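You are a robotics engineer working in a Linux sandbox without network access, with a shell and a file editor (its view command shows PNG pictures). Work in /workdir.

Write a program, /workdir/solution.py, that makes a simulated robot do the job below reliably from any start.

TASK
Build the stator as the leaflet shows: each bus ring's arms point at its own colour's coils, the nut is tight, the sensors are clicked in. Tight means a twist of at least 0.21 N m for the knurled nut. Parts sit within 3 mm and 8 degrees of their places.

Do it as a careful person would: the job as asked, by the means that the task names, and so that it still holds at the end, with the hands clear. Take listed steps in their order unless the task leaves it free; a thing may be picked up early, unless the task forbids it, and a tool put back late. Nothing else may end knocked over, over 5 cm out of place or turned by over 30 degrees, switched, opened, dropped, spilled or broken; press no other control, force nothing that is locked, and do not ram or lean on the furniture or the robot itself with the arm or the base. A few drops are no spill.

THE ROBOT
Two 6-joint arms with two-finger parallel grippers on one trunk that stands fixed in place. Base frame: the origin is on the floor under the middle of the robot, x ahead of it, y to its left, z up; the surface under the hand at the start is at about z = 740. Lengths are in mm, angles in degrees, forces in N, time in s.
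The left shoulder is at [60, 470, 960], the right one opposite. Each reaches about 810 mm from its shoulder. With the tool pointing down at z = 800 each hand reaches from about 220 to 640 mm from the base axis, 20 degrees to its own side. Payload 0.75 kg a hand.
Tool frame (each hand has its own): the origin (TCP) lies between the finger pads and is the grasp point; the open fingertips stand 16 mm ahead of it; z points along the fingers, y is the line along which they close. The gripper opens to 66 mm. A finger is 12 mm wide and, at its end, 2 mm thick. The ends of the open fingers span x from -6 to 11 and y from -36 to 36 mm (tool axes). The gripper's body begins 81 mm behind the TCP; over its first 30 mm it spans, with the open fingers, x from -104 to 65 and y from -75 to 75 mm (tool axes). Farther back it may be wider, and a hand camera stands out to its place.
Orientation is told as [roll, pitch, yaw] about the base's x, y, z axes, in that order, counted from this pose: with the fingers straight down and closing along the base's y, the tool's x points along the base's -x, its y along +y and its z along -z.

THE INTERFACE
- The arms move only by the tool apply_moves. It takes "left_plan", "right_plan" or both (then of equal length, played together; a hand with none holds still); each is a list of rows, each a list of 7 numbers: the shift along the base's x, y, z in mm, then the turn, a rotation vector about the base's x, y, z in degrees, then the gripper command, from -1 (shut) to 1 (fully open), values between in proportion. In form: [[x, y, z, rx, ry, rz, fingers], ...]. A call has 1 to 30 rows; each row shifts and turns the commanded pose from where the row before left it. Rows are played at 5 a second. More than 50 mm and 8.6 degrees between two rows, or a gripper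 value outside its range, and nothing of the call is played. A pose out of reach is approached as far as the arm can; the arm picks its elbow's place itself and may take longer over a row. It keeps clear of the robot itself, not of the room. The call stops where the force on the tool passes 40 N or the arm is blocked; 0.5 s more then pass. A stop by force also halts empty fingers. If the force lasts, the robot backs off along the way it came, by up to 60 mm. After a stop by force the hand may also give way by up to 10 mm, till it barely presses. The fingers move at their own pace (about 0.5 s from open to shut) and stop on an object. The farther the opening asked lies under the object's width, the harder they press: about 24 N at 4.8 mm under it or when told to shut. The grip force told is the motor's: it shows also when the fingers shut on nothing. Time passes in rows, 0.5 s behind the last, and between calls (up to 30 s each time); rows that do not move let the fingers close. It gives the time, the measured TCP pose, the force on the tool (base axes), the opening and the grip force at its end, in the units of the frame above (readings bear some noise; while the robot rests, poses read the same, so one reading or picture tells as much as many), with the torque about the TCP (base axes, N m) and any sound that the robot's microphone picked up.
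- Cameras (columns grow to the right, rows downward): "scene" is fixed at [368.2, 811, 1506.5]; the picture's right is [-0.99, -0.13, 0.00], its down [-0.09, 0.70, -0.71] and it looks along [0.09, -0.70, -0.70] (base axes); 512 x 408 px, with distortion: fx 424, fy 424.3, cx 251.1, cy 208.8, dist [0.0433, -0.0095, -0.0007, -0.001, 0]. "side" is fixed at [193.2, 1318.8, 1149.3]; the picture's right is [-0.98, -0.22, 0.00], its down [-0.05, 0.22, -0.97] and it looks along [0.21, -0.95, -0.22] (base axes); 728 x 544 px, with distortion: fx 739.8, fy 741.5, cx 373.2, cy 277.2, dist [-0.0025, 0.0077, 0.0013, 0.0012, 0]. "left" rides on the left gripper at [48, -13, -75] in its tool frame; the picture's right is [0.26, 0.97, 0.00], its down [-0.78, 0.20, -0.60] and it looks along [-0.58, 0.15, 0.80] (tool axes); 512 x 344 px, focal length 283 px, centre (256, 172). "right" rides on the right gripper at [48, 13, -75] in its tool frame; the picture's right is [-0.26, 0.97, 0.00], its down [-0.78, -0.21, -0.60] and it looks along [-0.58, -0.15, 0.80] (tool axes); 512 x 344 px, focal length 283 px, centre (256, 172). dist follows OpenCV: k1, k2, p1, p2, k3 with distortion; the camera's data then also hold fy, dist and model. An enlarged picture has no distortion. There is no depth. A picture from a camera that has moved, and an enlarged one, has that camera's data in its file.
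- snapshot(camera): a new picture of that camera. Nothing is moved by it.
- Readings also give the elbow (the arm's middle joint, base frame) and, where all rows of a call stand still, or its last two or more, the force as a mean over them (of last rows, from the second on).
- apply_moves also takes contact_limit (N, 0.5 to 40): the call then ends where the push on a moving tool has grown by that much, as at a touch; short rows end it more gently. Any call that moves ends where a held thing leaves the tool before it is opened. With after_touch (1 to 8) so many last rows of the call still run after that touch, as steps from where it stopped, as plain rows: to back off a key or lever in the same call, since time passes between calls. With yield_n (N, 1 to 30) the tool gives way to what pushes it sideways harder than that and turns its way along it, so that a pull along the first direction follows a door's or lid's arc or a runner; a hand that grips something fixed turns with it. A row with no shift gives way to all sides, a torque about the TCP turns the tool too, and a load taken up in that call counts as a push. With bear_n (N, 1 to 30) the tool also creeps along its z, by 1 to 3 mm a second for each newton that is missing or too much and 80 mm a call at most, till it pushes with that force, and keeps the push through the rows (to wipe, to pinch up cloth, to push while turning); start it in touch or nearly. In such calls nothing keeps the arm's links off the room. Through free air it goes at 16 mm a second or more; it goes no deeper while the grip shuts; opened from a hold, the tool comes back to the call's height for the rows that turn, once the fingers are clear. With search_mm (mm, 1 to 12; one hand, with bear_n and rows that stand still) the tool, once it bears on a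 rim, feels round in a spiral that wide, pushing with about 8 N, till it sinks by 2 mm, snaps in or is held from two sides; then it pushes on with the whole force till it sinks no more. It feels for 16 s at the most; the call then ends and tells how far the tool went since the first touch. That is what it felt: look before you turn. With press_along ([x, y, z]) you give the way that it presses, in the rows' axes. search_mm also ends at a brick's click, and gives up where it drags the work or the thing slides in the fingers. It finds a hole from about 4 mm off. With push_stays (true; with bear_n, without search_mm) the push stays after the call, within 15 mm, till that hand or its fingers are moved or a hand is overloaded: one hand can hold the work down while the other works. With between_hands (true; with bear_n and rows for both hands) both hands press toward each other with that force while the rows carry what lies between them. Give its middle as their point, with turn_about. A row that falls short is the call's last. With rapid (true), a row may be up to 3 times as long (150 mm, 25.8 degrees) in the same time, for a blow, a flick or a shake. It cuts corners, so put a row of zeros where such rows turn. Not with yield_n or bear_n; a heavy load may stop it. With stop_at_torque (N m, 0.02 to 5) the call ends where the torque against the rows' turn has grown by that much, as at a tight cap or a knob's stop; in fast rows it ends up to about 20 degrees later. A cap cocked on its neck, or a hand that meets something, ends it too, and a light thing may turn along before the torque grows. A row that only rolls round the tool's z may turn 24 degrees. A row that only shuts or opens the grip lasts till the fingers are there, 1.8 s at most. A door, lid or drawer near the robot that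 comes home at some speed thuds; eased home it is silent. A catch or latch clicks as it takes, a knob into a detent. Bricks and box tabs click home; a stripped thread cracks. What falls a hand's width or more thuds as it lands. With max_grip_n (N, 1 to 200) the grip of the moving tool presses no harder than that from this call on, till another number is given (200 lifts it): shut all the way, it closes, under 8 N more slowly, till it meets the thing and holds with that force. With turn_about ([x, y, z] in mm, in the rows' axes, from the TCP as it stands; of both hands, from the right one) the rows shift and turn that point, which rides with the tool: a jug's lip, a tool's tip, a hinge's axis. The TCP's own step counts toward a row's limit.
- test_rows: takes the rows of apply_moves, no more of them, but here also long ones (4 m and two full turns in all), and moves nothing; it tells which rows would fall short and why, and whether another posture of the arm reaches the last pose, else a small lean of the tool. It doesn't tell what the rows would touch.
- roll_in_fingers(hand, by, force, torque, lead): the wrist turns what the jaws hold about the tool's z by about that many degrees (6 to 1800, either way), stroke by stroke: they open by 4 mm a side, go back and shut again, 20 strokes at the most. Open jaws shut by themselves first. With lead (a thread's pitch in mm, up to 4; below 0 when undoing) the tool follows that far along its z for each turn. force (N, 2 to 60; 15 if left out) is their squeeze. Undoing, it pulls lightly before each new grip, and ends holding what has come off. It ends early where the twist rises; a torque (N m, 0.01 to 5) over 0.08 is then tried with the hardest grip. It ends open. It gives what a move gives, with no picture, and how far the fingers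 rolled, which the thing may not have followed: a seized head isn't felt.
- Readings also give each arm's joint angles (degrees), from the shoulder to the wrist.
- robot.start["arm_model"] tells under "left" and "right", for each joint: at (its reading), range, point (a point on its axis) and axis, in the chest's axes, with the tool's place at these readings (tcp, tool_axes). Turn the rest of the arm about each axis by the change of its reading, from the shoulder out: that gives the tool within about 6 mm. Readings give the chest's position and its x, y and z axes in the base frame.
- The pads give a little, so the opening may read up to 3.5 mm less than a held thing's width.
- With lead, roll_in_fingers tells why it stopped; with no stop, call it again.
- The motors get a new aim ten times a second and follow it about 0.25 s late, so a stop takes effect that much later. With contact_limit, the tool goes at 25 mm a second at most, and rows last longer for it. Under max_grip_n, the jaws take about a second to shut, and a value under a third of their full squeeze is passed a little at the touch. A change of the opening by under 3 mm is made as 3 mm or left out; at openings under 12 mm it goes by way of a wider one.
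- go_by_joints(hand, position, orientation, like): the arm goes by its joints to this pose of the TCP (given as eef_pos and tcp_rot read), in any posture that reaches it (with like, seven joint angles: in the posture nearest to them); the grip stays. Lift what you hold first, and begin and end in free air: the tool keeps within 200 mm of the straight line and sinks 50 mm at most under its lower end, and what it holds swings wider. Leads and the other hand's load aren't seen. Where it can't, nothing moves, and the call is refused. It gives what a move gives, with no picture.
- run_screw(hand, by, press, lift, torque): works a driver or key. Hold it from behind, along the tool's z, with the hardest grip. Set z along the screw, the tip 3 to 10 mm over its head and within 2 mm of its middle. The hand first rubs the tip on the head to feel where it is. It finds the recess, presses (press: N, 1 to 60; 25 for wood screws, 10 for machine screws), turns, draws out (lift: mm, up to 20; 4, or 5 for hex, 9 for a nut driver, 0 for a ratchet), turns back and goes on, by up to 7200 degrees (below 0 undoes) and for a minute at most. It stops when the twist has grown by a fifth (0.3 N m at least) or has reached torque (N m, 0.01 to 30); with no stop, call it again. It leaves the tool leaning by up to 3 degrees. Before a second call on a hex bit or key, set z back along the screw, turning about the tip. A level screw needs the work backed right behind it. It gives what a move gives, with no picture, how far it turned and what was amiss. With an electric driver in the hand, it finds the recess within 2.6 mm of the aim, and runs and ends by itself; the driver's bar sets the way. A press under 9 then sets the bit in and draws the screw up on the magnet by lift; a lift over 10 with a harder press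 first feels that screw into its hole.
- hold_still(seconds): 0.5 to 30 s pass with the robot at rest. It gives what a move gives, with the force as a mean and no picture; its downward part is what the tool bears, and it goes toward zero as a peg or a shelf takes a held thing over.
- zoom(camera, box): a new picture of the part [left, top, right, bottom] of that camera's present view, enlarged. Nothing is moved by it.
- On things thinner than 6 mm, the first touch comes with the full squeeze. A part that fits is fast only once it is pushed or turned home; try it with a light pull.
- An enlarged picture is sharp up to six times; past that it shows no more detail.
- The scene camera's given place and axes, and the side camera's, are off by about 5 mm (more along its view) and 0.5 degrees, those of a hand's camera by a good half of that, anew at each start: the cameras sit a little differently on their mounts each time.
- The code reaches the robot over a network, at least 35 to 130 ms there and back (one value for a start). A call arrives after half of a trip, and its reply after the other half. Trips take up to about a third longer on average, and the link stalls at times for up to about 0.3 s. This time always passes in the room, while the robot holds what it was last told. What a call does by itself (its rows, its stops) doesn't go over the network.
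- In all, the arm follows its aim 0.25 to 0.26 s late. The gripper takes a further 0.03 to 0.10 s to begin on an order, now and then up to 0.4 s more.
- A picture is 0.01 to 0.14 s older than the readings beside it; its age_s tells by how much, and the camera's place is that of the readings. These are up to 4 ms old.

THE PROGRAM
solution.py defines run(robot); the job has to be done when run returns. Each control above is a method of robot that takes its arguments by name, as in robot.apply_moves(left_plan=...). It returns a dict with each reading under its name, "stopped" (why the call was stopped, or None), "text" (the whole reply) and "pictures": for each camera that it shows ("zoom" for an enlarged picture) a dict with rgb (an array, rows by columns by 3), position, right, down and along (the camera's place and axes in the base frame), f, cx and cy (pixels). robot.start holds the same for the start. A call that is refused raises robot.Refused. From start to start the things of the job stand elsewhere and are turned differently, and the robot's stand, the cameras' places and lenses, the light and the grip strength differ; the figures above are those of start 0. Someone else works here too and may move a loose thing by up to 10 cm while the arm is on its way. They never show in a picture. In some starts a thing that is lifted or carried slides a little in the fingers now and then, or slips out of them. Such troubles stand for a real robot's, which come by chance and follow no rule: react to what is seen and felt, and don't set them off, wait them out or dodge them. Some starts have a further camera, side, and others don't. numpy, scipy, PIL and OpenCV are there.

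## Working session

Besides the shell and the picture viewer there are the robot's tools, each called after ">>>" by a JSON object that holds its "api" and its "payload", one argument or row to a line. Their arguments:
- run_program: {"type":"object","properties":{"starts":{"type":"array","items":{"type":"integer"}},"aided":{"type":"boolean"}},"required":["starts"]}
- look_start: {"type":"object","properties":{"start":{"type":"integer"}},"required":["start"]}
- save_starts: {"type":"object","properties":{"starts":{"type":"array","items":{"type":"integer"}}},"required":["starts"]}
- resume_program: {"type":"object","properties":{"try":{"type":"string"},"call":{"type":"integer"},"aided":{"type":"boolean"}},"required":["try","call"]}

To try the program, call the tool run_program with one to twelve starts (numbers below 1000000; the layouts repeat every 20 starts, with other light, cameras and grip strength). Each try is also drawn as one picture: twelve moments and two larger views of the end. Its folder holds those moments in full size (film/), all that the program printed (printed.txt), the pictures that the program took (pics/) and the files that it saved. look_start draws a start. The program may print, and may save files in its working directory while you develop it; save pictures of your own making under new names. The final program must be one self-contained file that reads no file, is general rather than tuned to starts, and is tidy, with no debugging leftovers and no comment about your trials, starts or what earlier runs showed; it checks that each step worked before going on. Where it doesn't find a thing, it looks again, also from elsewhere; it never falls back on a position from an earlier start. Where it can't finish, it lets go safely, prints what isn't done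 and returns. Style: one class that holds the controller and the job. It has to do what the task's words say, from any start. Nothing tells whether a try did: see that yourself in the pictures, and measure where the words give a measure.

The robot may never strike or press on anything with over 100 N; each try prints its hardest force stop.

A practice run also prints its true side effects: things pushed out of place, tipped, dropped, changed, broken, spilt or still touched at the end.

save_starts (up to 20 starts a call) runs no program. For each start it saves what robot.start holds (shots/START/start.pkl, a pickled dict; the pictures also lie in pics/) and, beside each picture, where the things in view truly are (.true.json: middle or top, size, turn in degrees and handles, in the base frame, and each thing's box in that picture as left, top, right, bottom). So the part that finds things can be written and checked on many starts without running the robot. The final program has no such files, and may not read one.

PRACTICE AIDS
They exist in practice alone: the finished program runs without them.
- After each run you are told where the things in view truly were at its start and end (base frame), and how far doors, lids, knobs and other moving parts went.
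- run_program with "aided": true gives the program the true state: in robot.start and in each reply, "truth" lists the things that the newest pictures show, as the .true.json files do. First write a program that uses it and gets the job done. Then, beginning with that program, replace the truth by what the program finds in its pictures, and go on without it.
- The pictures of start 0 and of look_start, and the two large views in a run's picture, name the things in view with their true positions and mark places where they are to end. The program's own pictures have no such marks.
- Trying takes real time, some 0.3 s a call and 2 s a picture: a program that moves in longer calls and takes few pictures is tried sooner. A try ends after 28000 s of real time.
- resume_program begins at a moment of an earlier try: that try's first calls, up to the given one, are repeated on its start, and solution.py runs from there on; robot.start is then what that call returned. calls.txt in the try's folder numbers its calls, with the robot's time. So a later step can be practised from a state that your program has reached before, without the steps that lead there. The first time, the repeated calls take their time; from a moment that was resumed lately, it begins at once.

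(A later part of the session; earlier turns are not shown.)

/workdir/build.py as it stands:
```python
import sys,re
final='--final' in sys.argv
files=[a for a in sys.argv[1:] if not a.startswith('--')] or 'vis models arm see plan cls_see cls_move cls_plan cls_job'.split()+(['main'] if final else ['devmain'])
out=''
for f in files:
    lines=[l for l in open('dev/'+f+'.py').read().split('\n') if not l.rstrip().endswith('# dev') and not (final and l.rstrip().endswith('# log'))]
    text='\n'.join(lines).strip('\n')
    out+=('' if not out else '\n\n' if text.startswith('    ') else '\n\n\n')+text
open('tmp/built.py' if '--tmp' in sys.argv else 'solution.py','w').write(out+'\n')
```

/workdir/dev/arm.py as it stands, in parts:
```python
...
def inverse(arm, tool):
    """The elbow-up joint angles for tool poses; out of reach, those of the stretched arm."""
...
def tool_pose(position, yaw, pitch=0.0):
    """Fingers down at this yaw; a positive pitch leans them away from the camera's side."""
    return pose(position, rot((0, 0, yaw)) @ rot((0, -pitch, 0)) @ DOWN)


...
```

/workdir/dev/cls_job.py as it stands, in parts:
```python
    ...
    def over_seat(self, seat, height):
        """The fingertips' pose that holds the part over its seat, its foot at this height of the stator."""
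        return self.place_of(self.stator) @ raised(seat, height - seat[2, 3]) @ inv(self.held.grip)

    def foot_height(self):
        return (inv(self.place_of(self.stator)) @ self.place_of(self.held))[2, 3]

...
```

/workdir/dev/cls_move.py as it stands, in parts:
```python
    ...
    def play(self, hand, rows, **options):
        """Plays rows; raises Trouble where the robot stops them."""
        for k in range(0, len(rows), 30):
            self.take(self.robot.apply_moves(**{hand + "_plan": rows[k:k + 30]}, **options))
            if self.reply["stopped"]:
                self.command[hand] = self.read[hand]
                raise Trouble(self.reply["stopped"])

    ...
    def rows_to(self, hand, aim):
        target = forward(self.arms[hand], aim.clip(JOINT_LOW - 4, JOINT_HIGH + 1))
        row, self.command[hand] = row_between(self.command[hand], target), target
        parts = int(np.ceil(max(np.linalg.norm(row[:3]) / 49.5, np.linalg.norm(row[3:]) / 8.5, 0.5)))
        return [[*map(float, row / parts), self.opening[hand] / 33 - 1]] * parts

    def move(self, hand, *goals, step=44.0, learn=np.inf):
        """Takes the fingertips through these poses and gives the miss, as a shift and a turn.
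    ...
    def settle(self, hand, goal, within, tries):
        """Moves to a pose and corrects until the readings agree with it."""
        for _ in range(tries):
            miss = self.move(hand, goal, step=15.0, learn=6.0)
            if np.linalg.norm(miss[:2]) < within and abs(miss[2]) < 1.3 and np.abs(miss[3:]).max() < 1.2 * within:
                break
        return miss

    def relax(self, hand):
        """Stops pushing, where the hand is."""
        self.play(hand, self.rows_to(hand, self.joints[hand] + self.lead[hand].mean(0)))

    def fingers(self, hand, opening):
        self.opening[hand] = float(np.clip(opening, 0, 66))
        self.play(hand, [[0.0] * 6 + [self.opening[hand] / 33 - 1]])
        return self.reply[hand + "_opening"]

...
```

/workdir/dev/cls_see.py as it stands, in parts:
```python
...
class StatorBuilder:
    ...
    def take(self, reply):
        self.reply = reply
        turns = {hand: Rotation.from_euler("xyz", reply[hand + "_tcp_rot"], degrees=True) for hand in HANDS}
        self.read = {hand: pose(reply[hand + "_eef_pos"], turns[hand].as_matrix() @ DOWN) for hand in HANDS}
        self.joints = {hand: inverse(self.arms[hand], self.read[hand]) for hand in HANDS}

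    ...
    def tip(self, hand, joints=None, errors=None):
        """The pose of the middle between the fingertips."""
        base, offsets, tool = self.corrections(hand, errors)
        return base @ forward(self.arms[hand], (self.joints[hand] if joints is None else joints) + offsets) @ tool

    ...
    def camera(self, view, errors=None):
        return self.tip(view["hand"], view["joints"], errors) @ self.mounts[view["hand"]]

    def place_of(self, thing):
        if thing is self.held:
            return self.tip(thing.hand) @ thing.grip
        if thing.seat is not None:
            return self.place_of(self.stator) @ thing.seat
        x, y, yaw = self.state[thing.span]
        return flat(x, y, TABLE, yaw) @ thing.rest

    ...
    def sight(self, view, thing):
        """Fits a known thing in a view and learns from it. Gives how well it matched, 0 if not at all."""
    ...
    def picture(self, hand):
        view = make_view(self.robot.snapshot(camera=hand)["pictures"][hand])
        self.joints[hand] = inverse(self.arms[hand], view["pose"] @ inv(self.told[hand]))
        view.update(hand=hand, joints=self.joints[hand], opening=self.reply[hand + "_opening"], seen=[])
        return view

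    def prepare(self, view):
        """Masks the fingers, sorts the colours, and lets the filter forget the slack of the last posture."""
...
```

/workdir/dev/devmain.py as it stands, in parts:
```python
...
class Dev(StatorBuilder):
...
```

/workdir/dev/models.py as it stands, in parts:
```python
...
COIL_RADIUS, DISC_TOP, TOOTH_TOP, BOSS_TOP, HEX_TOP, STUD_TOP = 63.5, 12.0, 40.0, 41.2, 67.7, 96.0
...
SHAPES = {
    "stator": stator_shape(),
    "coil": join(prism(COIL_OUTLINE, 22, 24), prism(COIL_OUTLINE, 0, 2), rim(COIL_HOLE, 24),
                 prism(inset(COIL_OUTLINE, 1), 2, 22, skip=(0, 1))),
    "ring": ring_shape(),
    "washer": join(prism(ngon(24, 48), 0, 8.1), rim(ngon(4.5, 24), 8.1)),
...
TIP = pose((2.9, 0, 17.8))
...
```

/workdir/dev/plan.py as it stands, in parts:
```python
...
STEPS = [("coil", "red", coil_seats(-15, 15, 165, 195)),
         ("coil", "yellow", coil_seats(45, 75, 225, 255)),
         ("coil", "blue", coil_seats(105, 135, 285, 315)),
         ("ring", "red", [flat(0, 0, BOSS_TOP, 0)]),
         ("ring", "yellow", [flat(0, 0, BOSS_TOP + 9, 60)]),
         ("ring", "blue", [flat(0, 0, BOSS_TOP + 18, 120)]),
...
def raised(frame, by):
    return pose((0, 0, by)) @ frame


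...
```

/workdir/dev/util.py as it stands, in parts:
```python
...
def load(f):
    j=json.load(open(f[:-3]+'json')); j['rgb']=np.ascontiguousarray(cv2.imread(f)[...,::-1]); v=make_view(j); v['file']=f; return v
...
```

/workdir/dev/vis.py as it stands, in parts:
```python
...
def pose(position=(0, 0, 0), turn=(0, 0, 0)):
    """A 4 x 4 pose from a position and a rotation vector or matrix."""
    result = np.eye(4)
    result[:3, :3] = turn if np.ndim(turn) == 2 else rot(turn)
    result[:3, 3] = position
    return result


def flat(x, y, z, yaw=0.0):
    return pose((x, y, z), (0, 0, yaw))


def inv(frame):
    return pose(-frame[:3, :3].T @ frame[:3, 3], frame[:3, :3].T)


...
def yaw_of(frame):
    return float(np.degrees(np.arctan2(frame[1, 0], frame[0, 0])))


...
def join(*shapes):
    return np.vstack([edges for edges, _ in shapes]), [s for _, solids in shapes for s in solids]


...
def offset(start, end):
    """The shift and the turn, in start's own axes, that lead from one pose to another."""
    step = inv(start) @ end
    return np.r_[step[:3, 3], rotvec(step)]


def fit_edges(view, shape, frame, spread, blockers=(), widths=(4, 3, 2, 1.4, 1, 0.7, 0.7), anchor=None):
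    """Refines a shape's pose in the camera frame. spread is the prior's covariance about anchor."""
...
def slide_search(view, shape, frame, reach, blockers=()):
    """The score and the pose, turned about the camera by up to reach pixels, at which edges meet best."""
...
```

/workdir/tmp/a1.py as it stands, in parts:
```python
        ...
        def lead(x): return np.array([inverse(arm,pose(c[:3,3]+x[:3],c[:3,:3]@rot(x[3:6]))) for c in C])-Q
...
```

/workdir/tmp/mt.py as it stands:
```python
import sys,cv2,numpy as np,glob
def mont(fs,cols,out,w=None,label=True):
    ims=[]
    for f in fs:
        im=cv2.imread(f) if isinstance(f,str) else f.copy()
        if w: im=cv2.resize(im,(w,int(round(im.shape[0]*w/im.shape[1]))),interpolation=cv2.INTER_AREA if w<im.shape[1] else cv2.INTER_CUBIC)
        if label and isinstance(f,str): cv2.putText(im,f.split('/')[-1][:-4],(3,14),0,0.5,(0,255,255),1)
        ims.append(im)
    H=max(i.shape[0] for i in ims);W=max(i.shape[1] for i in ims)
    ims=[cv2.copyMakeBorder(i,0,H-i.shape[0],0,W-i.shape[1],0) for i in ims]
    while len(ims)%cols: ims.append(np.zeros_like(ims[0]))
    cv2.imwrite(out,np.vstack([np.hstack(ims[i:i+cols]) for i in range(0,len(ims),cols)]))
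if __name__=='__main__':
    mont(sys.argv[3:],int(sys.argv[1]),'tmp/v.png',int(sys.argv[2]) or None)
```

>>> {"api": "resume_program", "payload": {
  "try": "012_start1",
  "call": 565
}}

```text
start 1: the program ran to its end; ended at 880 s after 9 calls; force stops 0; side effects: ax cover is still touched; ax nut is still touched; picture: runs/015_start1/film.png
truly, at the start (base frame, mm): stator back iron middle [430.0, 140.0, 789.0], turned -90.0 degrees; red coil middle [451.0, 304.0, 752.0], turned 176.0 degrees; red coil middle [413.0, -99.0, 752.0], turned 67.0 degrees; yellow coil middle [354.0, 330.0, 752.0], turned 83.0 degrees; yellow coil middle [290.0, -97.0, 752.0], turned -22.0 degrees; blue coil middle [435.0, 495.0, 752.0], turned 55.0 degrees; blue coil middle [324.0, -268.0, 752.0], turned 160.0 degrees; red coil middle [288.0, 402.0, 752.0], turned -139.0 degrees; red coil middle [348.0, -172.0, 752.0], turned -104.0 degrees; yellow coil middle [424.0, 402.0, 752.0], turned -88.0 degrees; yellow coil middle [277.0, 31.0, 752.0], turned 10.0 degrees; blue coil middle [384.0, 575.0, 752.0], turned 112.0 degrees; blue coil middle [483.0, -19.0, 752.0], turned 64.0 degrees; red bus ring middle [626.0, 419.0, 744.0], turned 120.0 degrees; yellow bus ring middle [662.0, 560.0, 744.0], turned 168.0 degrees; blue bus ring middle [566.0, 302.0, 744.0], turned -176.0 degrees
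truly, at the end (base frame, mm): stator back iron middle [430.0, 140.0, 789.0], turned -90.0 degrees; red coil middle [387.0, 156.0, 766.0], turned 75.0 degrees; red coil middle [509.0, 124.0, 766.0], turned -105.0 degrees; yellow coil middle [432.0, 79.0, 766.0], turned 165.0 degrees; yellow coil middle [404.0, 95.0, 766.0], turned 135.0 degrees; blue coil middle [464.0, 79.0, 766.0], turned -165.0 degrees; blue coil middle [432.0, 201.0, 766.0], turned 15.0 degrees; red coil middle [387.0, 123.0, 766.0], turned 105.0 degrees; red coil middle [509.0, 156.0, 766.0], turned -75.0 degrees; yellow coil middle [465.0, 201.0, 766.0], turned -15.0 degrees; yellow coil middle [493.0, 185.0, 766.0], turned -45.0 degrees; blue coil middle [493.0, 95.0, 766.0], turned -135.0 degrees; blue coil middle [404.0, 185.0, 766.0], turned 45.0 degrees; red bus ring middle [448.0, 140.0, 787.0], turned -90.0 degrees; yellow bus ring middle [448.0, 140.0, 796.0], turned -30.0 degrees; blue bus ring middle [448.0, 140.0, 805.0], turned 30.0 degrees
, 0.2, -176.7] | left_ft_force: [1.6, -1.9, 5.3] | left_mean force: [1.33, -2.3, 4.44] | left_torque: [-0.09, 0.13, -0.01] | left_opening: 37.2 | left_finger_force: 12.0 | left_joint angles: [41.7, 40.5,  ... bow: [44.9, -467.8, 1264.9] | chest position: [-0.0, 0.0, 960.1] | chest axes: [[1.0, 0.0, 0.0001], [0.0, 1.0, 0.0], [-0.0001, 0.0, 1.0]] | fingers rolled: 193.0 | strokes: 3 | stopped: the grip shut on nothing ['stopped', 'text', 'clock', 'chest position', 'chest axes', 'fingers rolled', 'strokes', 'pictures']
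rolled 875.1 axis [ 1.79  3.08 74.97] dir [  0.95  -2.17 -57.25] q6 134 open 37.2 [1.6, -1.9, 5.3] [-0.09, 0.13, -0.01]
 875.1     sight 93 stator#0 0.55 1776 [-0.22 -0.06  0.82  0.16 -0.02 -0.03] 4
nut 0.6513314252563355 125 [ 0.11 -0.35 -9.29 -0.27 -0.54 -0.  ]
clock: 877.7 | left_eef_pos: [446.5, 132.4, 834.5] | left_tcp_rot: [-1.8, 0.2, -176.7] | left_ft_force: [1.6, -3.6, 3.8] | left_mean force: [1.93, -2.58, 4.64] | left_torque: [-0.12, 0.16, 0.0] | left_opening: 37.0 | left_finger_force: 17.9 | left_joint angles: [41.7, 40.5, 0 ... 9, -467.8, 1264.9] | chest position: [-0.0, 0.0, 960.1] | chest axes: [[1.0, 0.0, 0.0001], [0.0, 1.0, 0.0], [-0.0001, 0.0, 1.0]] | fingers rolled: 0.0 | strokes: 0 | stopped: the jaws are shut, and hold nothing ['stopped', 'text', 'clock', 'chest position', 'chest axes', 'fingers rolled', 'strokes', 'pictures']
rolled 877.7 axis [ 1.9   2.99 74.93] dir [  0.98  -2.24 -57.25] q6 134 open 37.0 [1.6, -3.6, 3.8] [-0.12, 0.16, 0.0]
 877.7     sight 94 stator#0 0.56 1776 [-0.03 -0.14  0.18  0.14 -0.03 -0.01] 2
nut 0.6657629350014076 123 [ 0.14 -0.33 -9.37 -0.35 -0.55 -0.  ]
clock: 880.2 | left_eef_pos: [446.5, 132.4, 834.5] | left_tcp_rot: [-1.8, 0.2, -176.6] | left_ft_force: [0.8, -2.7, 4.2] | left_mean force: [1.83, -2.72, 4.72] | left_torque: [-0.08, 0.17, -0.04] | left_opening: 37.0 | left_finger_force: 17.6 | left_joint angles: [41.7, 40.5, ... 9, -467.8, 1264.9] | chest position: [-0.0, 0.0, 960.1] | chest axes: [[1.0, 0.0, 0.0001], [0.0, 1.0, 0.0], [-0.0001, 0.0, 1.0]] | fingers rolled: 0.0 | strokes: 0 | stopped: the jaws are shut, and hold nothing ['stopped', 'text', 'clock', 'chest position', 'chest axes', 'fingers rolled', 'strokes', 'pictures']
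rolled 880.2 axis [ 1.94  3.08 74.85] dir [  0.97  -2.27 -57.25] q6 134 open 37.0 [0.8, -2.7, 4.2] [-0.08, 0.17, -0.04]
 880.2     sight 95 stator#0 0.56 1774 [-0.03 -0.03  0.01  0.12 -0.01 -0.01] 1
nut 0.6748667571554272 123 [ 0.08 -0.25 -9.37 -0.27 -0.42 -0.  ]
```

```bash
cd /workdir; head -13 runs/015_start1/printed.txt | cut -c1-420; ls runs/015_start1/pics | tail -4; python3 tmp/mt.py 2 640 $(ls runs/015_start1/pics/*left.png | tail -1) $(ls runs/015_start1/film/*.png | tail -1)
```

```text
start 819.0 axis [  1.52  -1.12 104.67] dir [  0.92  -0.94 -57.28] q6 -9 open 30.5 [12.1, -9.4, -2.8] [0.06, 0.24, 0.03]
foot 100.7997835084725 [-4.69  0.1   3.83]
down 820.2 axis [ 0.87 -1.23 99.67] dir [  0.76  -1.2  -57.28] q6 -9 open 30.5 [1.6, -0.9, 2.6] [0.06, 0.22, 0.06]
foot 95.7999311191245
down 821.4 axis [ 2.11 -0.68 96.4 ] dir [  1.15  -1.33 -57.27] q6 -9 open 30.5 [-1.9, 1.2, 2.0] [0.16, 0.13, -0.02]
foot 92.52376878600796
down 822.6 axis [ 1.6  -0.72 93.9 ] dir [  1.1   -1.41 -57.27] q6 -9 open 30.5 [1.8, -1.2, 3.1] [0.09, 0.18, 0.02]
foot 90.02485494796224
clock: 875.1 | left_eef_pos: [446.4, 132.4, 834.6] | left_tcp_rot: [-1.8, 0.2, -176.7] | left_ft_force: [1.6, -1.9, 5.3] | left_mean force: [1.33, -2.3, 4.44] | left_torque: [-0.09, 0.13, -0.01] | left_opening: 37.2 | left_finger_force: 12.0 | left_joint angles: [41.7, 40.5,  ... bow: [44.9, -467.8, 1264.9] | chest position: [-0.0, 0.0, 960.1] | chest axes: [[1.0, 0.0, 0.0001], [0.0, 1.0, 0.0], [-0.0001, 0.0, 1.0]] |
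rolled 875.1 axis [ 1.79  3.08 74.97] dir [  0.95  -2.17 -57.25] q6 134 open 37.2 [1.6, -1.9, 5.3] [-0.09, 0.13, -0.01]
 875.1     sight 93 stator#0 0.55 1776 [-0.22 -0.06  0.82  0.16 -0.02 -0.03] 4
nut 0.6513314252563355 125 [ 0.11 -0.35 -9.29 -0.27 -0.54 -0.  ]
clock: 877.7 | left_eef_pos: [446.5, 132.4, 834.5] | left_tcp_rot: [-1.8, 0.2, -176.7] | left_ft_force: [1.6, -3.6, 3.8] | left_mean force: [1.93, -2.58, 4.64] | left_torque: [-0.12, 0.16, 0.0] | left_opening: 37.0 | left_finger_force: 17.9 | left_joint angles: [41.7, 40.5, 0 ... 9, -467.8, 1264.9] | chest position: [-0.0, 0.0, 960.1] | chest axes: [[1.0, 0.0, 0.0001], [0.0, 1.0, 0.0], [-0.0001, 0.0, 1.0]] | fingers 
626_left.json
626_left.png
628_left.json
628_left.png
```

View /workdir/tmp/v.png

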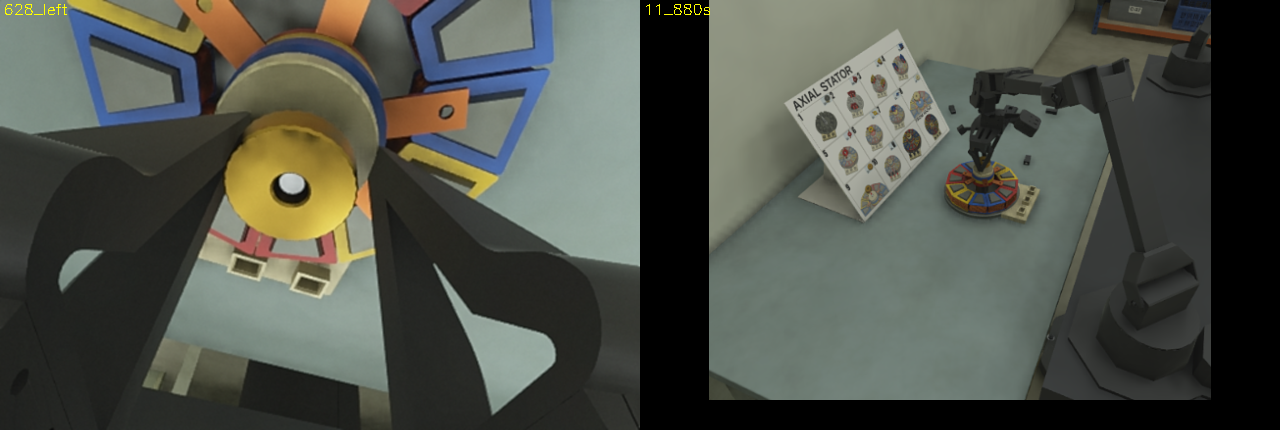

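```bash
cd /workdir; cat > dev/exp6.py <<'E'
def run(robot):
    np.set_printoptions(precision=2, suppress=True, linewidth=200)
    B = Dev.__new__(Dev)
    B.__dict__.update(pickle.load(open("/workdir/runs/012_start1/log.pkl", "rb"))["self"])
    B.robot, B.log = robot, []
    B.note = lambda *a: None
    B.take(robot.start)
    h = "left"
    nut = B.held
    seat = STEPS[7][2][0] @ flat(0, 0, 0, yaw_of(inv(B.place_of(B.stator)) @ B.place_of(nut)))
    def twist():
        return -float(np.dot(B.reply["left_torque"], B.read[h][:3, 2]))
    def show(tag):
        rel = inv(B.place_of(B.stator)) @ B.tip(h) @ pose(-TIP[:3, 3] * [1, 1, 0])
        extra = {k: v for k, v in B.reply.items() if not k.startswith(("left", "right", "chest", "text", "pictures", "clock")) and v}
        print(tag, B.reply["clock"], "axis", rel[:3, 3].round(1), "q6 %.1f" % B.joints[h][5], "lag %.1f" % (inverse(B.arms[h], B.command[h])[5] - B.joints[h][5]), "open", B.reply["left_opening"], B.reply["left_ft_force"], "twist %.2f" % twist(), extra)
    def roll(to, step, **options):
        by = to - inverse(B.arms[h], B.command[h])[5]
        n = int(np.ceil(abs(by) / step))
        rows = [[0.0, 0.0, 0.0, *map(float, B.command[h][:3, 2] * by / n), B.opening[h] / 33 - 1]] * n
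        B.command[h] = B.command[h] @ flat(0, 0, 0, by)
        for k in range(0, n, 30):
            B.take(robot.apply_moves(left_plan=rows[k:k + 30], **options))
            if B.reply["stopped"]:
                B.command[h] = B.read[h]
                return True
    def nut_z():
        v = B.prepare(B.picture(h))
        B.sight(v, B.stator)
        fr = inv(B.camera(v)) @ B.place_of(B.stator) @ flat(0, 0, 81)
        fit = fit_edges(v, SHAPES["nut"], slide_search(v, SHAPES["nut"], fr, 20)[1], [1, 1, 6, 1, 1, 0.1], anchor=fr)
        print("   nut %.2f" % fit["match"], offset(fr, fit["pose"])[:3] + [0, 0, 81])
        return 81 + offset(fr, fit["pose"])[2]
    def centre(z):
        rel = inv(B.place_of(B.stator)) @ B.tip(h)
        yaw = np.degrees(np.arctan2(-rel[1, 0], -rel[0, 0]))
        return B.settle(h, B.place_of(B.stator) @ tool_pose((0, 0, z + 4.5), yaw) @ pose((TIP[0, 3], 0, 0)), 1.0, 3)
    for z in (90, 85, 81):
        B.move(h, B.over_seat(seat, z), step=3.0, learn=0)
        show("down"); print("foot", B.foot_height())
    for k in range(12):
        stopped = roll(160, 8.5, stop_at_torque=0.12, max_grip_n=12)
        show("turned")
        if stopped:
            break
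        B.fingers(h, 42)
        roll(-160, 23)
        z = nut_z()
        centre(z)
        B.fingers(h, 0)
    show("stopped")
    B.fingers(h, 42)
    roll(-60, 23)
    centre(nut_z())
    B.opening[h] = 0
    B.play(h, [[0.0] * 6 + [-1.0]] * 3, max_grip_n=200)
    for a in range(-58, 0, 3):
        roll(a, 3)
        show("tight")
    B.fingers(h, 42)
    nut_z()
E
python3 build.py vis models arm see plan cls_see cls_move cls_plan cls_job devmain exp6
```

```text
(no output)
```

>>> {"api": "resume_program", "payload": {
  "try": "012_start1",
  "call": 565
}}

```text
start 1: the program crashed; ended at 878 s after 27 calls; force stops 0; side effects: none; picture: runs/016_start1/film.png
truly, at the start (base frame, mm): stator back iron middle [430.0, 140.0, 789.0], turned -90.0 degrees; red coil middle [451.0, 304.0, 752.0], turned 176.0 degrees; red coil middle [413.0, -99.0, 752.0], turned 67.0 degrees; yellow coil middle [354.0, 330.0, 752.0], turned 83.0 degrees; yellow coil middle [290.0, -97.0, 752.0], turned -22.0 degrees; blue coil middle [435.0, 495.0, 752.0], turned 55.0 degrees; blue coil middle [324.0, -268.0, 752.0], turned 160.0 degrees; red coil middle [288.0, 402.0, 752.0], turned -139.0 degrees; red coil middle [348.0, -172.0, 752.0], turned -104.0 degrees; yellow coil middle [424.0, 402.0, 752.0], turned -88.0 degrees; yellow coil middle [277.0, 31.0, 752.0], turned 10.0 degrees; blue coil middle [384.0, 575.0, 752.0], turned 112.0 degrees; blue coil middle [483.0, -19.0, 752.0], turned 64.0 degrees; red bus ring middle [626.0, 419.0, 744.0], turned 120.0 degrees; yellow bus ring middle [662.0, 560.0, 744.0], turned 168.0 degrees; blue bus ring middle [566.0, 302.0, 744.0], turned -176.0 degrees
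truly, at the end (base frame, mm): stator back iron middle [430.0, 140.0, 789.0], turned -90.0 degrees; red coil middle [387.0, 156.0, 766.0], turned 75.0 degrees; red coil middle [509.0, 124.0, 766.0], turned -105.0 degrees; yellow coil middle [432.0, 79.0, 766.0], turned 165.0 degrees; yellow coil middle [404.0, 95.0, 766.0], turned 135.0 degrees; blue coil middle [464.0, 79.0, 766.0], turned -165.0 degrees; blue coil middle [432.0, 201.0, 766.0], turned 15.0 degrees; red coil middle [387.0, 123.0, 766.0], turned 105.0 degrees; red coil middle [509.0, 156.0, 766.0], turned -75.0 degrees; yellow coil middle [465.0, 201.0, 766.0], turned -15.0 degrees; yellow coil middle [493.0, 185.0, 766.0], turned -45.0 degrees; blue coil middle [493.0, 95.0, 766.0], turned -135.0 degrees; blue coil middle [404.0, 185.0, 766.0], turned 45.0 degrees; red bus ring middle [448.0, 140.0, 787.0], turned -90.0 degrees; yellow bus ring middle [448.0, 140.0, 796.0], turned -30.0 degrees; blue bus ring middle [448.0, 140.0, 805.0], turned 30.0 degrees
down 820.6 axis [ 1.5 -0.8 95.3] q6 -8.9 lag -0.0 open 30.5 [0.3, -0.1, 2.3] twist 0.06 {}
foot 91.41462513666102
down 821.8 axis [ 1.9 -0.7 90.8] q6 -8.8 lag 0.2 open 30.5 [0.5, -1.5, 2.5] twist -0.00 {}
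foot 86.9322632992529
down 823.0 axis [ 1.7 -0.3 87.9] q6 -8.8 lag -0.2 open 30.5 [1.8, -2.6, 7.1] twist -0.01 {}
foot 84.0383276510405
turned 829.6 axis [-0.5 -0.1 86.2] q6 159.5 lag 0.5 open 31.0 [3.7, -4.5, 3.7] twist 0.04 {}
   nut 0.64 [ 0.2  -0.12 84.  ]
turned 847.9 axis [-0.5 -0.4 90. ] q6 159.5 lag 0.5 open 31.0 [0.9, -0.5, -1.9] twist 0.04 {}
   nut 0.69 [ 0.06 -0.19 82.87]
turned 868.7 axis [-0.6 -0.4 89.6] q6 159.2 lag 0.8 open 31.0 [10.7, -8.6, 0.0] twist 0.09 {}
   nut 0.67 [ 0.14 -0.23 81.99]
Traceback (most recent call last):
  File "solution.py", line 1555, in run
    B.fingers(h, 0)
    ~~~~~~~~~^^^^^^
  File "solution.py", line 1063, in fingers
    self.play(hand, [[0.0] * 6 + [self.opening[hand] / 33 - 1]])
    ~~~~~~~~~^^^^^^^^^^^^^^^^^^^^^^^^^^^^^^^^^^^^^^^^^^^^^^^^^^^
  File "solution.py", line 998, in play
    raise Trouble(self.reply["stopped"])
RuntimeError: stopped in row 1 (left hand): the held thing left the tool; the commanded pose is now the measured one
```

```bash
cd /workdir; head -30 runs/016_start1/printed.txt | cut -c1-250
```

```text
down 820.6 axis [ 1.5 -0.8 95.3] q6 -8.9 lag -0.0 open 30.5 [0.3, -0.1, 2.3] twist 0.06 {}
foot 91.41462513666102
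down 821.8 axis [ 1.9 -0.7 90.8] q6 -8.8 lag 0.2 open 30.5 [0.5, -1.5, 2.5] twist -0.00 {}
foot 86.9322632992529
down 823.0 axis [ 1.7 -0.3 87.9] q6 -8.8 lag -0.2 open 30.5 [1.8, -2.6, 7.1] twist -0.01 {}
foot 84.0383276510405
turned 829.6 axis [-0.5 -0.1 86.2] q6 159.5 lag 0.5 open 31.0 [3.7, -4.5, 3.7] twist 0.04 {}
   nut 0.64 [ 0.2  -0.12 84.  ]
turned 847.9 axis [-0.5 -0.4 90. ] q6 159.5 lag 0.5 open 31.0 [0.9, -0.5, -1.9] twist 0.04 {}
   nut 0.69 [ 0.06 -0.19 82.87]
turned 868.7 axis [-0.6 -0.4 89.6] q6 159.2 lag 0.8 open 31.0 [10.7, -8.6, 0.0] twist 0.09 {}
   nut 0.67 [ 0.14 -0.23 81.99]
Traceback (most recent call last):
  File "solution.py", line 1555, in run
    B.fingers(h, 0)
    ~~~~~~~~~^^^^^^
  File "solution.py", line 1063, in fingers
    self.play(hand, [[0.0] * 6 + [self.opening[hand] / 33 - 1]])
    ~~~~~~~~~^^^^^^^^^^^^^^^^^^^^^^^^^^^^^^^^^^^^^^^^^^^^^^^^^^^
  File "solution.py", line 998, in play
    raise Trouble(self.reply["stopped"])
RuntimeError: stopped in row 1 (left hand): the held thing left the tool; the commanded pose is now the measured one
```

```bash
cd /workdir; python3 - <<'E'
s=open('dev/exp6.py').read()
s=s.replace("""        centre(z)
        B.fingers(h, 0)
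""","""        centre(z - 1)
        show("centred")
        try:
            B.fingers(h, 0)
        except Trouble as e:
            show("shut stop")
            B.relax(h)
            show("relaxed")
""").replace("centre(nut_z())","centre(nut_z() - 1)").replace("range(-58, 0, 3)","range(-58, 0, 4)")
open('dev/exp6.py','w').write(s)
E
python3 build.py vis models arm see plan cls_see cls_move cls_plan cls_job devmain exp6
```

```text
(no output)
```

>>> {"api": "resume_program", "payload": {
  "try": "012_start1",
  "call": 565
}}

```text
start 1: the program ran to its end; ended at 984 s after 86 calls; force stops 0; side effects: none; picture: runs/017_start1/film.png
truly, at the start (base frame, mm): stator back iron middle [430.0, 140.0, 789.0], turned -90.0 degrees; red coil middle [451.0, 304.0, 752.0], turned 176.0 degrees; red coil middle [413.0, -99.0, 752.0], turned 67.0 degrees; yellow coil middle [354.0, 330.0, 752.0], turned 83.0 degrees; yellow coil middle [290.0, -97.0, 752.0], turned -22.0 degrees; blue coil middle [435.0, 495.0, 752.0], turned 55.0 degrees; blue coil middle [324.0, -268.0, 752.0], turned 160.0 degrees; red coil middle [288.0, 402.0, 752.0], turned -139.0 degrees; red coil middle [348.0, -172.0, 752.0], turned -104.0 degrees; yellow coil middle [424.0, 402.0, 752.0], turned -88.0 degrees; yellow coil middle [277.0, 31.0, 752.0], turned 10.0 degrees; blue coil middle [384.0, 575.0, 752.0], turned 112.0 degrees; blue coil middle [483.0, -19.0, 752.0], turned 64.0 degrees; red bus ring middle [626.0, 419.0, 744.0], turned 120.0 degrees; yellow bus ring middle [662.0, 560.0, 744.0], turned 168.0 degrees; blue bus ring middle [566.0, 302.0, 744.0], turned -176.0 degrees
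truly, at the end (base frame, mm): stator back iron middle [430.0, 140.0, 789.0], turned -90.0 degrees; red coil middle [387.0, 156.0, 766.0], turned 75.0 degrees; red coil middle [509.0, 124.0, 766.0], turned -105.0 degrees; yellow coil middle [432.0, 79.0, 766.0], turned 165.0 degrees; yellow coil middle [404.0, 95.0, 766.0], turned 135.0 degrees; blue coil middle [464.0, 79.0, 766.0], turned -165.0 degrees; blue coil middle [432.0, 201.0, 766.0], turned 15.0 degrees; red coil middle [387.0, 123.0, 766.0], turned 105.0 degrees; red coil middle [509.0, 156.0, 766.0], turned -75.0 degrees; yellow coil middle [465.0, 201.0, 766.0], turned -15.0 degrees; yellow coil middle [493.0, 185.0, 766.0], turned -45.0 degrees; blue coil middle [493.0, 95.0, 766.0], turned -135.0 degrees; blue coil middle [404.0, 185.0, 766.0], turned 45.0 degrees; red bus ring middle [448.0, 140.0, 787.0], turned -92.0 degrees; yellow bus ring middle [448.0, 140.0, 796.0], turned -33.0 degrees; blue bus ring middle [448.0, 140.0, 805.0], turned 26.0 degrees
6.4, -6.6, -0.7] twist 0.04 {}
   nut 0.60 [-0.21  0.27 79.09]
centred 935.2 axis [-0.1  0.9 83.2] q6 -160.6 lag 0.3 open 42.0 [-8.7, 8.0, 0.2] twist -0.03 {}
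turned 947.0 axis [-0.6 -0.3 80.9] q6 159.4 lag 0.6 open 31.0 [-3.3, 4.4, -0.2] twist 0.00 {}
   nut 0.64 [ 0.03 -0.07 77.68]
centred 954.4 axis [-0.5  0.6 81.3] q6 -160.2 lag 0.2 open 42.0 [-8.5, 6.7, 0.2] twist -0.05 {}
turned 961.0 axis [ 9.8  7.  80.2] q6 -78.3 lag 0.0 open 26.4 [3.5, -2.4, 3.4] twist -0.11 {'stopped': 'stopped in row 11 (left hand): the torque grew by the amount asked; the commanded pose is now the measured one', 'stopped in row 11 (left hand)': 'the torque grew by the amount asked; the commanded pose is now the measured one'}
stopped 961.0 axis [ 9.8  7.  80.2] q6 -78.3 lag 0.0 open 26.4 [3.5, -2.4, 3.4] twist -0.11 {'stopped': 'stopped in row 11 (left hand): the torque grew by the amount asked; the commanded pose is now the measured one', 'stopped in row 11 (left hand)': 'the torque grew by the amount asked; the commanded pose is now the measured one'}
   nut 0.61 [ 0.17 -0.38 77.58]
tight 968.4 axis [-3.2 -1.1 88.1] q6 -59.3 lag 1.3 open 30.5 [-9.5, 10.0, 2.2] twist 0.11 {}
tight 969.4 axis [-3.2 -0.9 88.1] q6 -55.2 lag 1.2 open 30.5 [-4.0, 2.8, 3.0] twist 0.12 {}
tight 970.4 axis [-3.3 -0.6 88.1] q6 -50.6 lag 0.6 open 30.5 [-10.0, 8.8, 0.9] twist 0.07 {}
tight 971.4 axis [-3.2 -0.3 88.1] q6 -46.8 lag 0.8 open 30.5 [-6.9, 7.5, -0.5] twist 0.09 {}
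tight 972.4 axis [-3.3  0.  88.1] q6 -42.6 lag 0.6 open 30.5 [-11.4, 8.8, 1.3] twist 0.08 {}
tight 973.4 axis [-3.2  0.3 88.1] q6 -38.4 lag 0.4 open 30.5 [-5.8, 4.7, 0.9] twist 0.14 {}
tight 974.6 axis [-3.1  0.5 88. ] q6 -34.7 lag 0.7 open 30.5 [-7.8, 5.9, -0.7] twist 0.08 {}
tight 975.6 axis [-3.1  0.8 87.9] q6 -30.8 lag 0.8 open 30.5 [-0.9, 0.6, 5.8] twist 0.14 {}
tight 976.6 axis [-3.   1.  87.9] q6 -26.7 lag 0.7 open 30.5 [-2.7, 3.1, 4.0] twist 0.10 {}
tight 977.5 axis [-2.9  1.2 87.8] q6 -22.4 lag 0.4 open 30.5 [-9.5, 8.1, -0.3] twist 0.10 {}
tight 978.5 axis [-2.8  1.4 87.8] q6 -18.6 lag 0.6 open 30.5 [-10.0, 7.8, -0.2] twist 0.13 {}
tight 979.6 axis [-2.7  1.7 87.8] q6 -14.6 lag 0.6 open 30.5 [-9.2, 6.9, 0.5] twist 0.18 {}
tight 980.5 axis [-2.8  1.8 87.8] q6 -10.8 lag 0.8 open 30.5 [-0.2, -0.5, 4.5] twist 0.15 {}
tight 981.5 axis [-2.7  2.  87.7] q6 -6.7 lag 0.7 open 30.5 [0.8, -2.5, 4.6] twist 0.23 {}
tight 982.5 axis [-2.3  2.1 87.9] q6 -3.0 lag 1.0 open 30.5 [-10.1, 8.3, 0.4] twist 0.22 {}
   nut 0.61 [ 0.43 -0.2  77.57]
```

```bash
cd /workdir; sed -n 7,36p runs/017_start1/printed.txt | cut -c1-250
```

```text
turned 829.2 axis [-0.7 -0.2 86.4] q6 159.6 lag 0.4 open 31.0 [3.5, -4.4, 3.8] twist 0.03 {}
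   nut 0.67 [ 0.25 -0.14 83.94]
centred 835.0 axis [-0.3  0.1 88.2] q6 -159.3 lag 0.2 open 42.0 [11.6, -9.5, -2.5] twist -0.01 {}
turned 845.6 axis [-0.5 -0.5 89.1] q6 159.4 lag 0.6 open 31.0 [7.1, -4.9, -0.3] twist 0.06 {}
   nut 0.70 [ 0.08 -0.21 82.99]
centred 852.9 axis [ 0.5 -1.3 87.1] q6 -160.0 lag 0.2 open 42.0 [11.1, -9.9, -3.6] twist -0.00 {}
turned 867.6 axis [ 0.9 -1.  89. ] q6 159.3 lag 0.7 open 31.0 [9.3, -7.7, 0.0] twist 0.05 {}
   nut 0.67 [ 0.01 -0.17 81.9 ]
centred 874.9 axis [ 1.  -1.3 85.9] q6 -159.8 lag 0.2 open 42.0 [11.0, -9.1, -2.8] twist 0.06 {}
turned 888.4 axis [ 1.4 -1.2 87.3] q6 159.3 lag 0.7 open 31.0 [2.1, -1.1, -1.0] twist 0.01 {}
   nut 0.67 [ 0.17 -0.15 80.96]
centred 895.6 axis [ 1.  -0.3 84.1] q6 -160.5 lag 0.4 open 42.0 [10.7, -10.1, -2.4] twist 0.08 {}
turned 909.2 axis [ 0.7 -1.  84.7] q6 159.1 lag 0.9 open 31.0 [9.1, -9.2, 0.2] twist 0.04 {}
   nut 0.55 [-0.34  0.19 80.48]
centred 916.5 axis [ 0.3 -2.  84. ] q6 -160.1 lag 0.1 open 42.0 [10.3, -8.3, -2.9] twist -0.02 {}
turned 929.7 axis [ 1.1 -0.8 85.1] q6 159.2 lag 0.8 open 31.0 [6.4, -6.6, -0.7] twist 0.04 {}
   nut 0.60 [-0.21  0.27 79.09]
centred 935.2 axis [-0.1  0.9 83.2] q6 -160.6 lag 0.3 open 42.0 [-8.7, 8.0, 0.2] twist -0.03 {}
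turned 947.0 axis [-0.6 -0.3 80.9] q6 159.4 lag 0.6 open 31.0 [-3.3, 4.4, -0.2] twist 0.00 {}
   nut 0.64 [ 0.03 -0.07 77.68]
centred 954.4 axis [-0.5  0.6 81.3] q6 -160.2 lag 0.2 open 42.0 [-8.5, 6.7, 0.2] twist -0.05 {}
turned 961.0 axis [ 9.8  7.  80.2] q6 -78.3 lag 0.0 open 26.4 [3.5, -2.4, 3.4] twist -0.11 {'stopped': 'stopped in row 11 (left hand): the torque grew by the amount asked; the commanded pose is now the measured one', 'stopped in row 11 (left hand)': 
stopped 961.0 axis [ 9.8  7.  80.2] q6 -78.3 lag 0.0 open 26.4 [3.5, -2.4, 3.4] twist -0.11 {'stopped': 'stopped in row 11 (left hand): the torque grew by the amount asked; the commanded pose is now the measured one', 'stopped in row 11 (left hand)':
   nut 0.61 [ 0.17 -0.38 77.58]
tight 968.4 axis [-3.2 -1.1 88.1] q6 -59.3 lag 1.3 open 30.5 [-9.5, 10.0, 2.2] twist 0.11 {}
tight 969.4 axis [-3.2 -0.9 88.1] q6 -55.2 lag 1.2 open 30.5 [-4.0, 2.8, 3.0] twist 0.12 {}
tight 970.4 axis [-3.3 -0.6 88.1] q6 -50.6 lag 0.6 open 30.5 [-10.0, 8.8, 0.9] twist 0.07 {}
tight 971.4 axis [-3.2 -0.3 88.1] q6 -46.8 lag 0.8 open 30.5 [-6.9, 7.5, -0.5] twist 0.09 {}
tight 972.4 axis [-3.3  0.  88.1] q6 -42.6 lag 0.6 open 30.5 [-11.4, 8.8, 1.3] twist 0.08 {}
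tight 973.4 axis [-3.2  0.3 88.1] q6 -38.4 lag 0.4 open 30.5 [-5.8, 4.7, 0.9] twist 0.14 {}
```

```bash
cd /workdir; python3 - <<'E'
s=open('dev/exp6.py').read()
a=s.index("    for z in (90, 85, 81):")
s=s[:a]+'''    B.move(h, raised(B.tip(h), 20), step=10.0)
    q0 = B.joints[h].copy()
    mid = q0 + B.lead[h].mean(0)
    B.play(h, B.rows_to(h, mid) + [[0.0] * 6 + [-1.0]] * 3)
    def series(tag, aims):
        out = []
        for aim in aims:
            B.play(h, B.rows_to(h, aim) + [[0.0] * 6 + [-1.0]] * 1)
            out.append(B.joints[h] - q0)
        out = np.array(out)
        print(tag)
        for j in (1, 2, 4):
            print("  q%d" % (j + 1), " ".join("%4d" % round(100 * x) for x in out[:, j]))
    series("zero", [mid] * 8)
    series("tiny", [mid + 0.002 * k for k in range(12)])
    stairs = np.r_[np.arange(0, 9), np.arange(8, -9, -1), np.arange(-8, 1)]
    for j, size in ((4, 0.12), (2, 0.15), (1, 0.25)):
        print("  in", " ".join("%4d" % round(100 * x) for x in stairs * size))
        series("joint %d" % (j + 1), [mid + np.eye(6)[j] * size * k for k in stairs])
    print([k for k in B.reply if k.startswith("left")])
    B.settle(h, B.over_seat(seat, STUD_TOP + 3.5), 0.6, 5)
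    for z in (90, 85, 81):
        B.move(h, B.over_seat(seat, z), step=3.0, learn=0)
    for k in range(12):
        B.relax(h)
        stopped = roll(160, 8.5, stop_at_torque=0.2)
        show("turned")
        if stopped:
            break
        B.fingers(h, 42)
        roll(-160, 23)
        centre(84 - 1.1 * k - 2)
        B.relax(h)
        show("centred")
        try:
            B.fingers(h, 0)
        except Trouble as e:
            show("shut stop")
    B.relax(h)
    B.fingers(h, 42)
    roll(-160, 23)
    centre(nut_z() - 2)
    B.relax(h)
    B.fingers(h, 0)
    for a in range(-150, 100, 10):
        roll(a, 5)
        show("tight")
    B.fingers(h, 42)
    nut_z()
'''
s=s.replace('and v}','and v and not k.startswith("stopped in")}')
open('dev/exp6.py','w').write(s)
E
python3 build.py vis models arm see plan cls_see cls_move cls_plan cls_job devmain exp6
```

```text
(no output)
```

>>> {"api": "resume_program", "payload": {
  "try": "012_start1",
  "call": 565
}}

```text
start 1: the program ran to its end; ended at 1118 s after 231 calls; force stops 0; side effects: none; picture: runs/018_start1/film.png
truly, at the start (base frame, mm): stator back iron middle [430.0, 140.0, 789.0], turned -90.0 degrees; red coil middle [451.0, 304.0, 752.0], turned 176.0 degrees; red coil middle [413.0, -99.0, 752.0], turned 67.0 degrees; yellow coil middle [354.0, 330.0, 752.0], turned 83.0 degrees; yellow coil middle [290.0, -97.0, 752.0], turned -22.0 degrees; blue coil middle [435.0, 495.0, 752.0], turned 55.0 degrees; blue coil middle [324.0, -268.0, 752.0], turned 160.0 degrees; red coil middle [288.0, 402.0, 752.0], turned -139.0 degrees; red coil middle [348.0, -172.0, 752.0], turned -104.0 degrees; yellow coil middle [424.0, 402.0, 752.0], turned -88.0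 degrees; yellow coil middle [277.0, 31.0, 752.0], turned 10.0 degrees; blue coil middle [384.0, 575.0, 752.0], turned 112.0 degrees; blue coil middle [483.0, -19.0, 752.0], turned 64.0 degrees; red bus ring middle [626.0, 419.0, 744.0], turned 120.0 degrees; yellow bus ring middle [662.0, 560.0, 744.0], turned 168.0 degrees; blue bus ring middle [566.0, 302.0, 744.0], turned -176.0 degrees
truly, at the end (base frame, mm): stator back iron middle [430.0, 140.0, 789.0], turned -90.0 degrees; red coil middle [387.0, 156.0, 766.0], turned 75.0 degrees; red coil middle [509.0, 124.0, 766.0], turned -105.0 degrees; yellow coil middle [432.0, 79.0, 766.0], turned 165.0 degrees; yellow coil middle [404.0, 95.0, 766.0], turned 135.0 degrees; blue coil middle [464.0, 79.0, 766.0], turned -165.0 degrees; blue coil middle [432.0, 201.0, 766.0], turned 15.0 degrees; red coil middle [387.0, 123.0, 766.0], turned 105.0 degrees; red coil middle [509.0, 156.0, 766.0], turned -75.0 degrees; yellow coil middle [465.0, 201.0, 766.0], turned -15.0 degrees; yellow coil middle [493.0, 185.0, 766.0], turned -45.0 degrees; blue coil middle [493.0, 95.0, 766.0], turned -135.0 degrees; blue coil middle [403.0, 185.0, 766.0], turned 45.0 degrees; red bus ring middle [448.0, 140.0, 787.0], turned -91.0 degrees; yellow bus ring middle [448.0, 140.0, 796.0], turned -32.0 degrees; blue bus ring middle [448.0, 140.0, 805.0], turned 28.0 degrees
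7 (left hand): the torque grew by the amount asked; the commanded pose is now the measured one'}
   nut 0.61 [-0.   -0.09 77.17]
tight 1090.6 axis [-5.3 -2.9 99.4] q6 -152.3 lag 2.3 open 0.0 [1.7, -1.6, 0.4] twist 0.01 {}
tight 1091.6 axis [-7.1 -2.2 99.4] q6 -142.2 lag 2.2 open 0.0 [7.2, -5.6, 0.5] twist 0.05 {}
tight 1092.8 axis [-6.6 -1.8 99.3] q6 -132.3 lag 2.3 open 0.0 [2.6, -2.2, -0.4] twist 0.02 {}
tight 1094.0 axis [-6.5 -2.5 97.2] q6 -122.3 lag 2.3 open 0.0 [7.6, -7.0, 0.7] twist -0.05 {}
tight 1095.2 axis [-6.7 -2.2 95.8] q6 -112.5 lag 2.5 open 0.0 [7.3, -7.4, -0.6] twist 0.02 {}
tight 1096.1 axis [-6.1 -2.4 93.9] q6 -102.6 lag 2.6 open 0.0 [9.6, -9.0, -1.4] twist 0.05 {}
tight 1097.1 axis [-6.5 -1.7 94.1] q6 -92.6 lag 2.6 open 0.0 [12.1, -9.5, -0.8] twist 0.03 {}
tight 1098.1 axis [-6.1 -1.2 94.3] q6 -82.7 lag 2.7 open 0.0 [12.5, -9.1, 0.4] twist 0.05 {}
tight 1099.1 axis [-5.3 -2.1 94.2] q6 -72.6 lag 2.6 open 0.0 [4.7, -4.7, -2.0] twist 0.01 {}
tight 1100.1 axis [-5.5 -1.8 94.3] q6 -62.3 lag 2.3 open 0.0 [5.9, -5.5, -1.1] twist 0.04 {}
tight 1101.3 axis [-5.4 -0.1 94.5] q6 -52.1 lag 2.1 open 0.0 [10.4, -9.4, -1.3] twist 0.06 {}
tight 1102.3 axis [-5.1 -0.  94.4] q6 -42.1 lag 2.1 open 0.0 [10.6, -10.2, -0.9] twist 0.05 {}
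tight 1103.5 axis [-4.3 -0.4 94.2] q6 -31.5 lag 1.5 open 0.0 [3.9, -3.7, -2.8] twist -0.05 {}
tight 1104.5 axis [-4.7 -0.1 94.1] q6 -21.2 lag 1.2 open 0.0 [5.4, -5.2, -1.8] twist -0.03 {}
tight 1105.7 axis [-3.7  0.4 94.1] q6 -11.1 lag 1.1 open 0.0 [5.0, -5.4, -2.5] twist -0.03 {}
tight 1106.9 axis [-3.6 -0.  94.2] q6 -1.2 lag 1.2 open 0.0 [4.1, -4.8, -1.7] twist 0.01 {}
tight 1108.1 axis [-2.9 -1.5 94.5] q6 9.0 lag 1.0 open 0.0 [-1.1, 0.7, -2.4] twist -0.02 {}
tight 1109.2 axis [-2.4 -2.1 94.6] q6 19.3 lag 0.7 open 0.0 [-2.5, 2.4, -3.3] twist -0.02 {}
tight 1110.2 axis [-3.2 -1.6 96.8] q6 29.0 lag 1.0 open 0.0 [-4.7, 4.0, -2.1] twist 0.05 {}
tight 1111.5 axis [-3.4 -1.8 98. ] q6 39.3 lag 0.7 open 0.0 [-3.4, 3.5, -0.6] twist -0.01 {}
tight 1112.5 axis [-2.8 -0.7 98. ] q6 49.7 lag 0.3 open 0.0 [-6.3, 4.0, -1.7] twist -0.02 {}
tight 1113.7 axis [-2.9 -1.2 98.8] q6 59.7 lag 0.3 open 0.0 [-0.3, -0.6, 0.2] twist -0.02 {}
tight 1114.7 axis [ -3.9  -0.7 102.3] q6 69.5 lag 0.5 open 0.0 [-8.5, 7.4, -0.5] twist 0.00 {}
tight 1115.7 axis [ -3.9  -0.8 102.3] q6 79.5 lag 0.5 open 0.0 [-1.7, 1.2, 1.7] twist -0.02 {}
tight 1116.7 axis [ -3.6  -1.7 102.7] q6 89.5 lag 0.5 open 0.0 [-5.6, 5.2, 1.4] twist -0.01 {}
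   nut 0.60 [ 0.54 -0.26 76.78]
```

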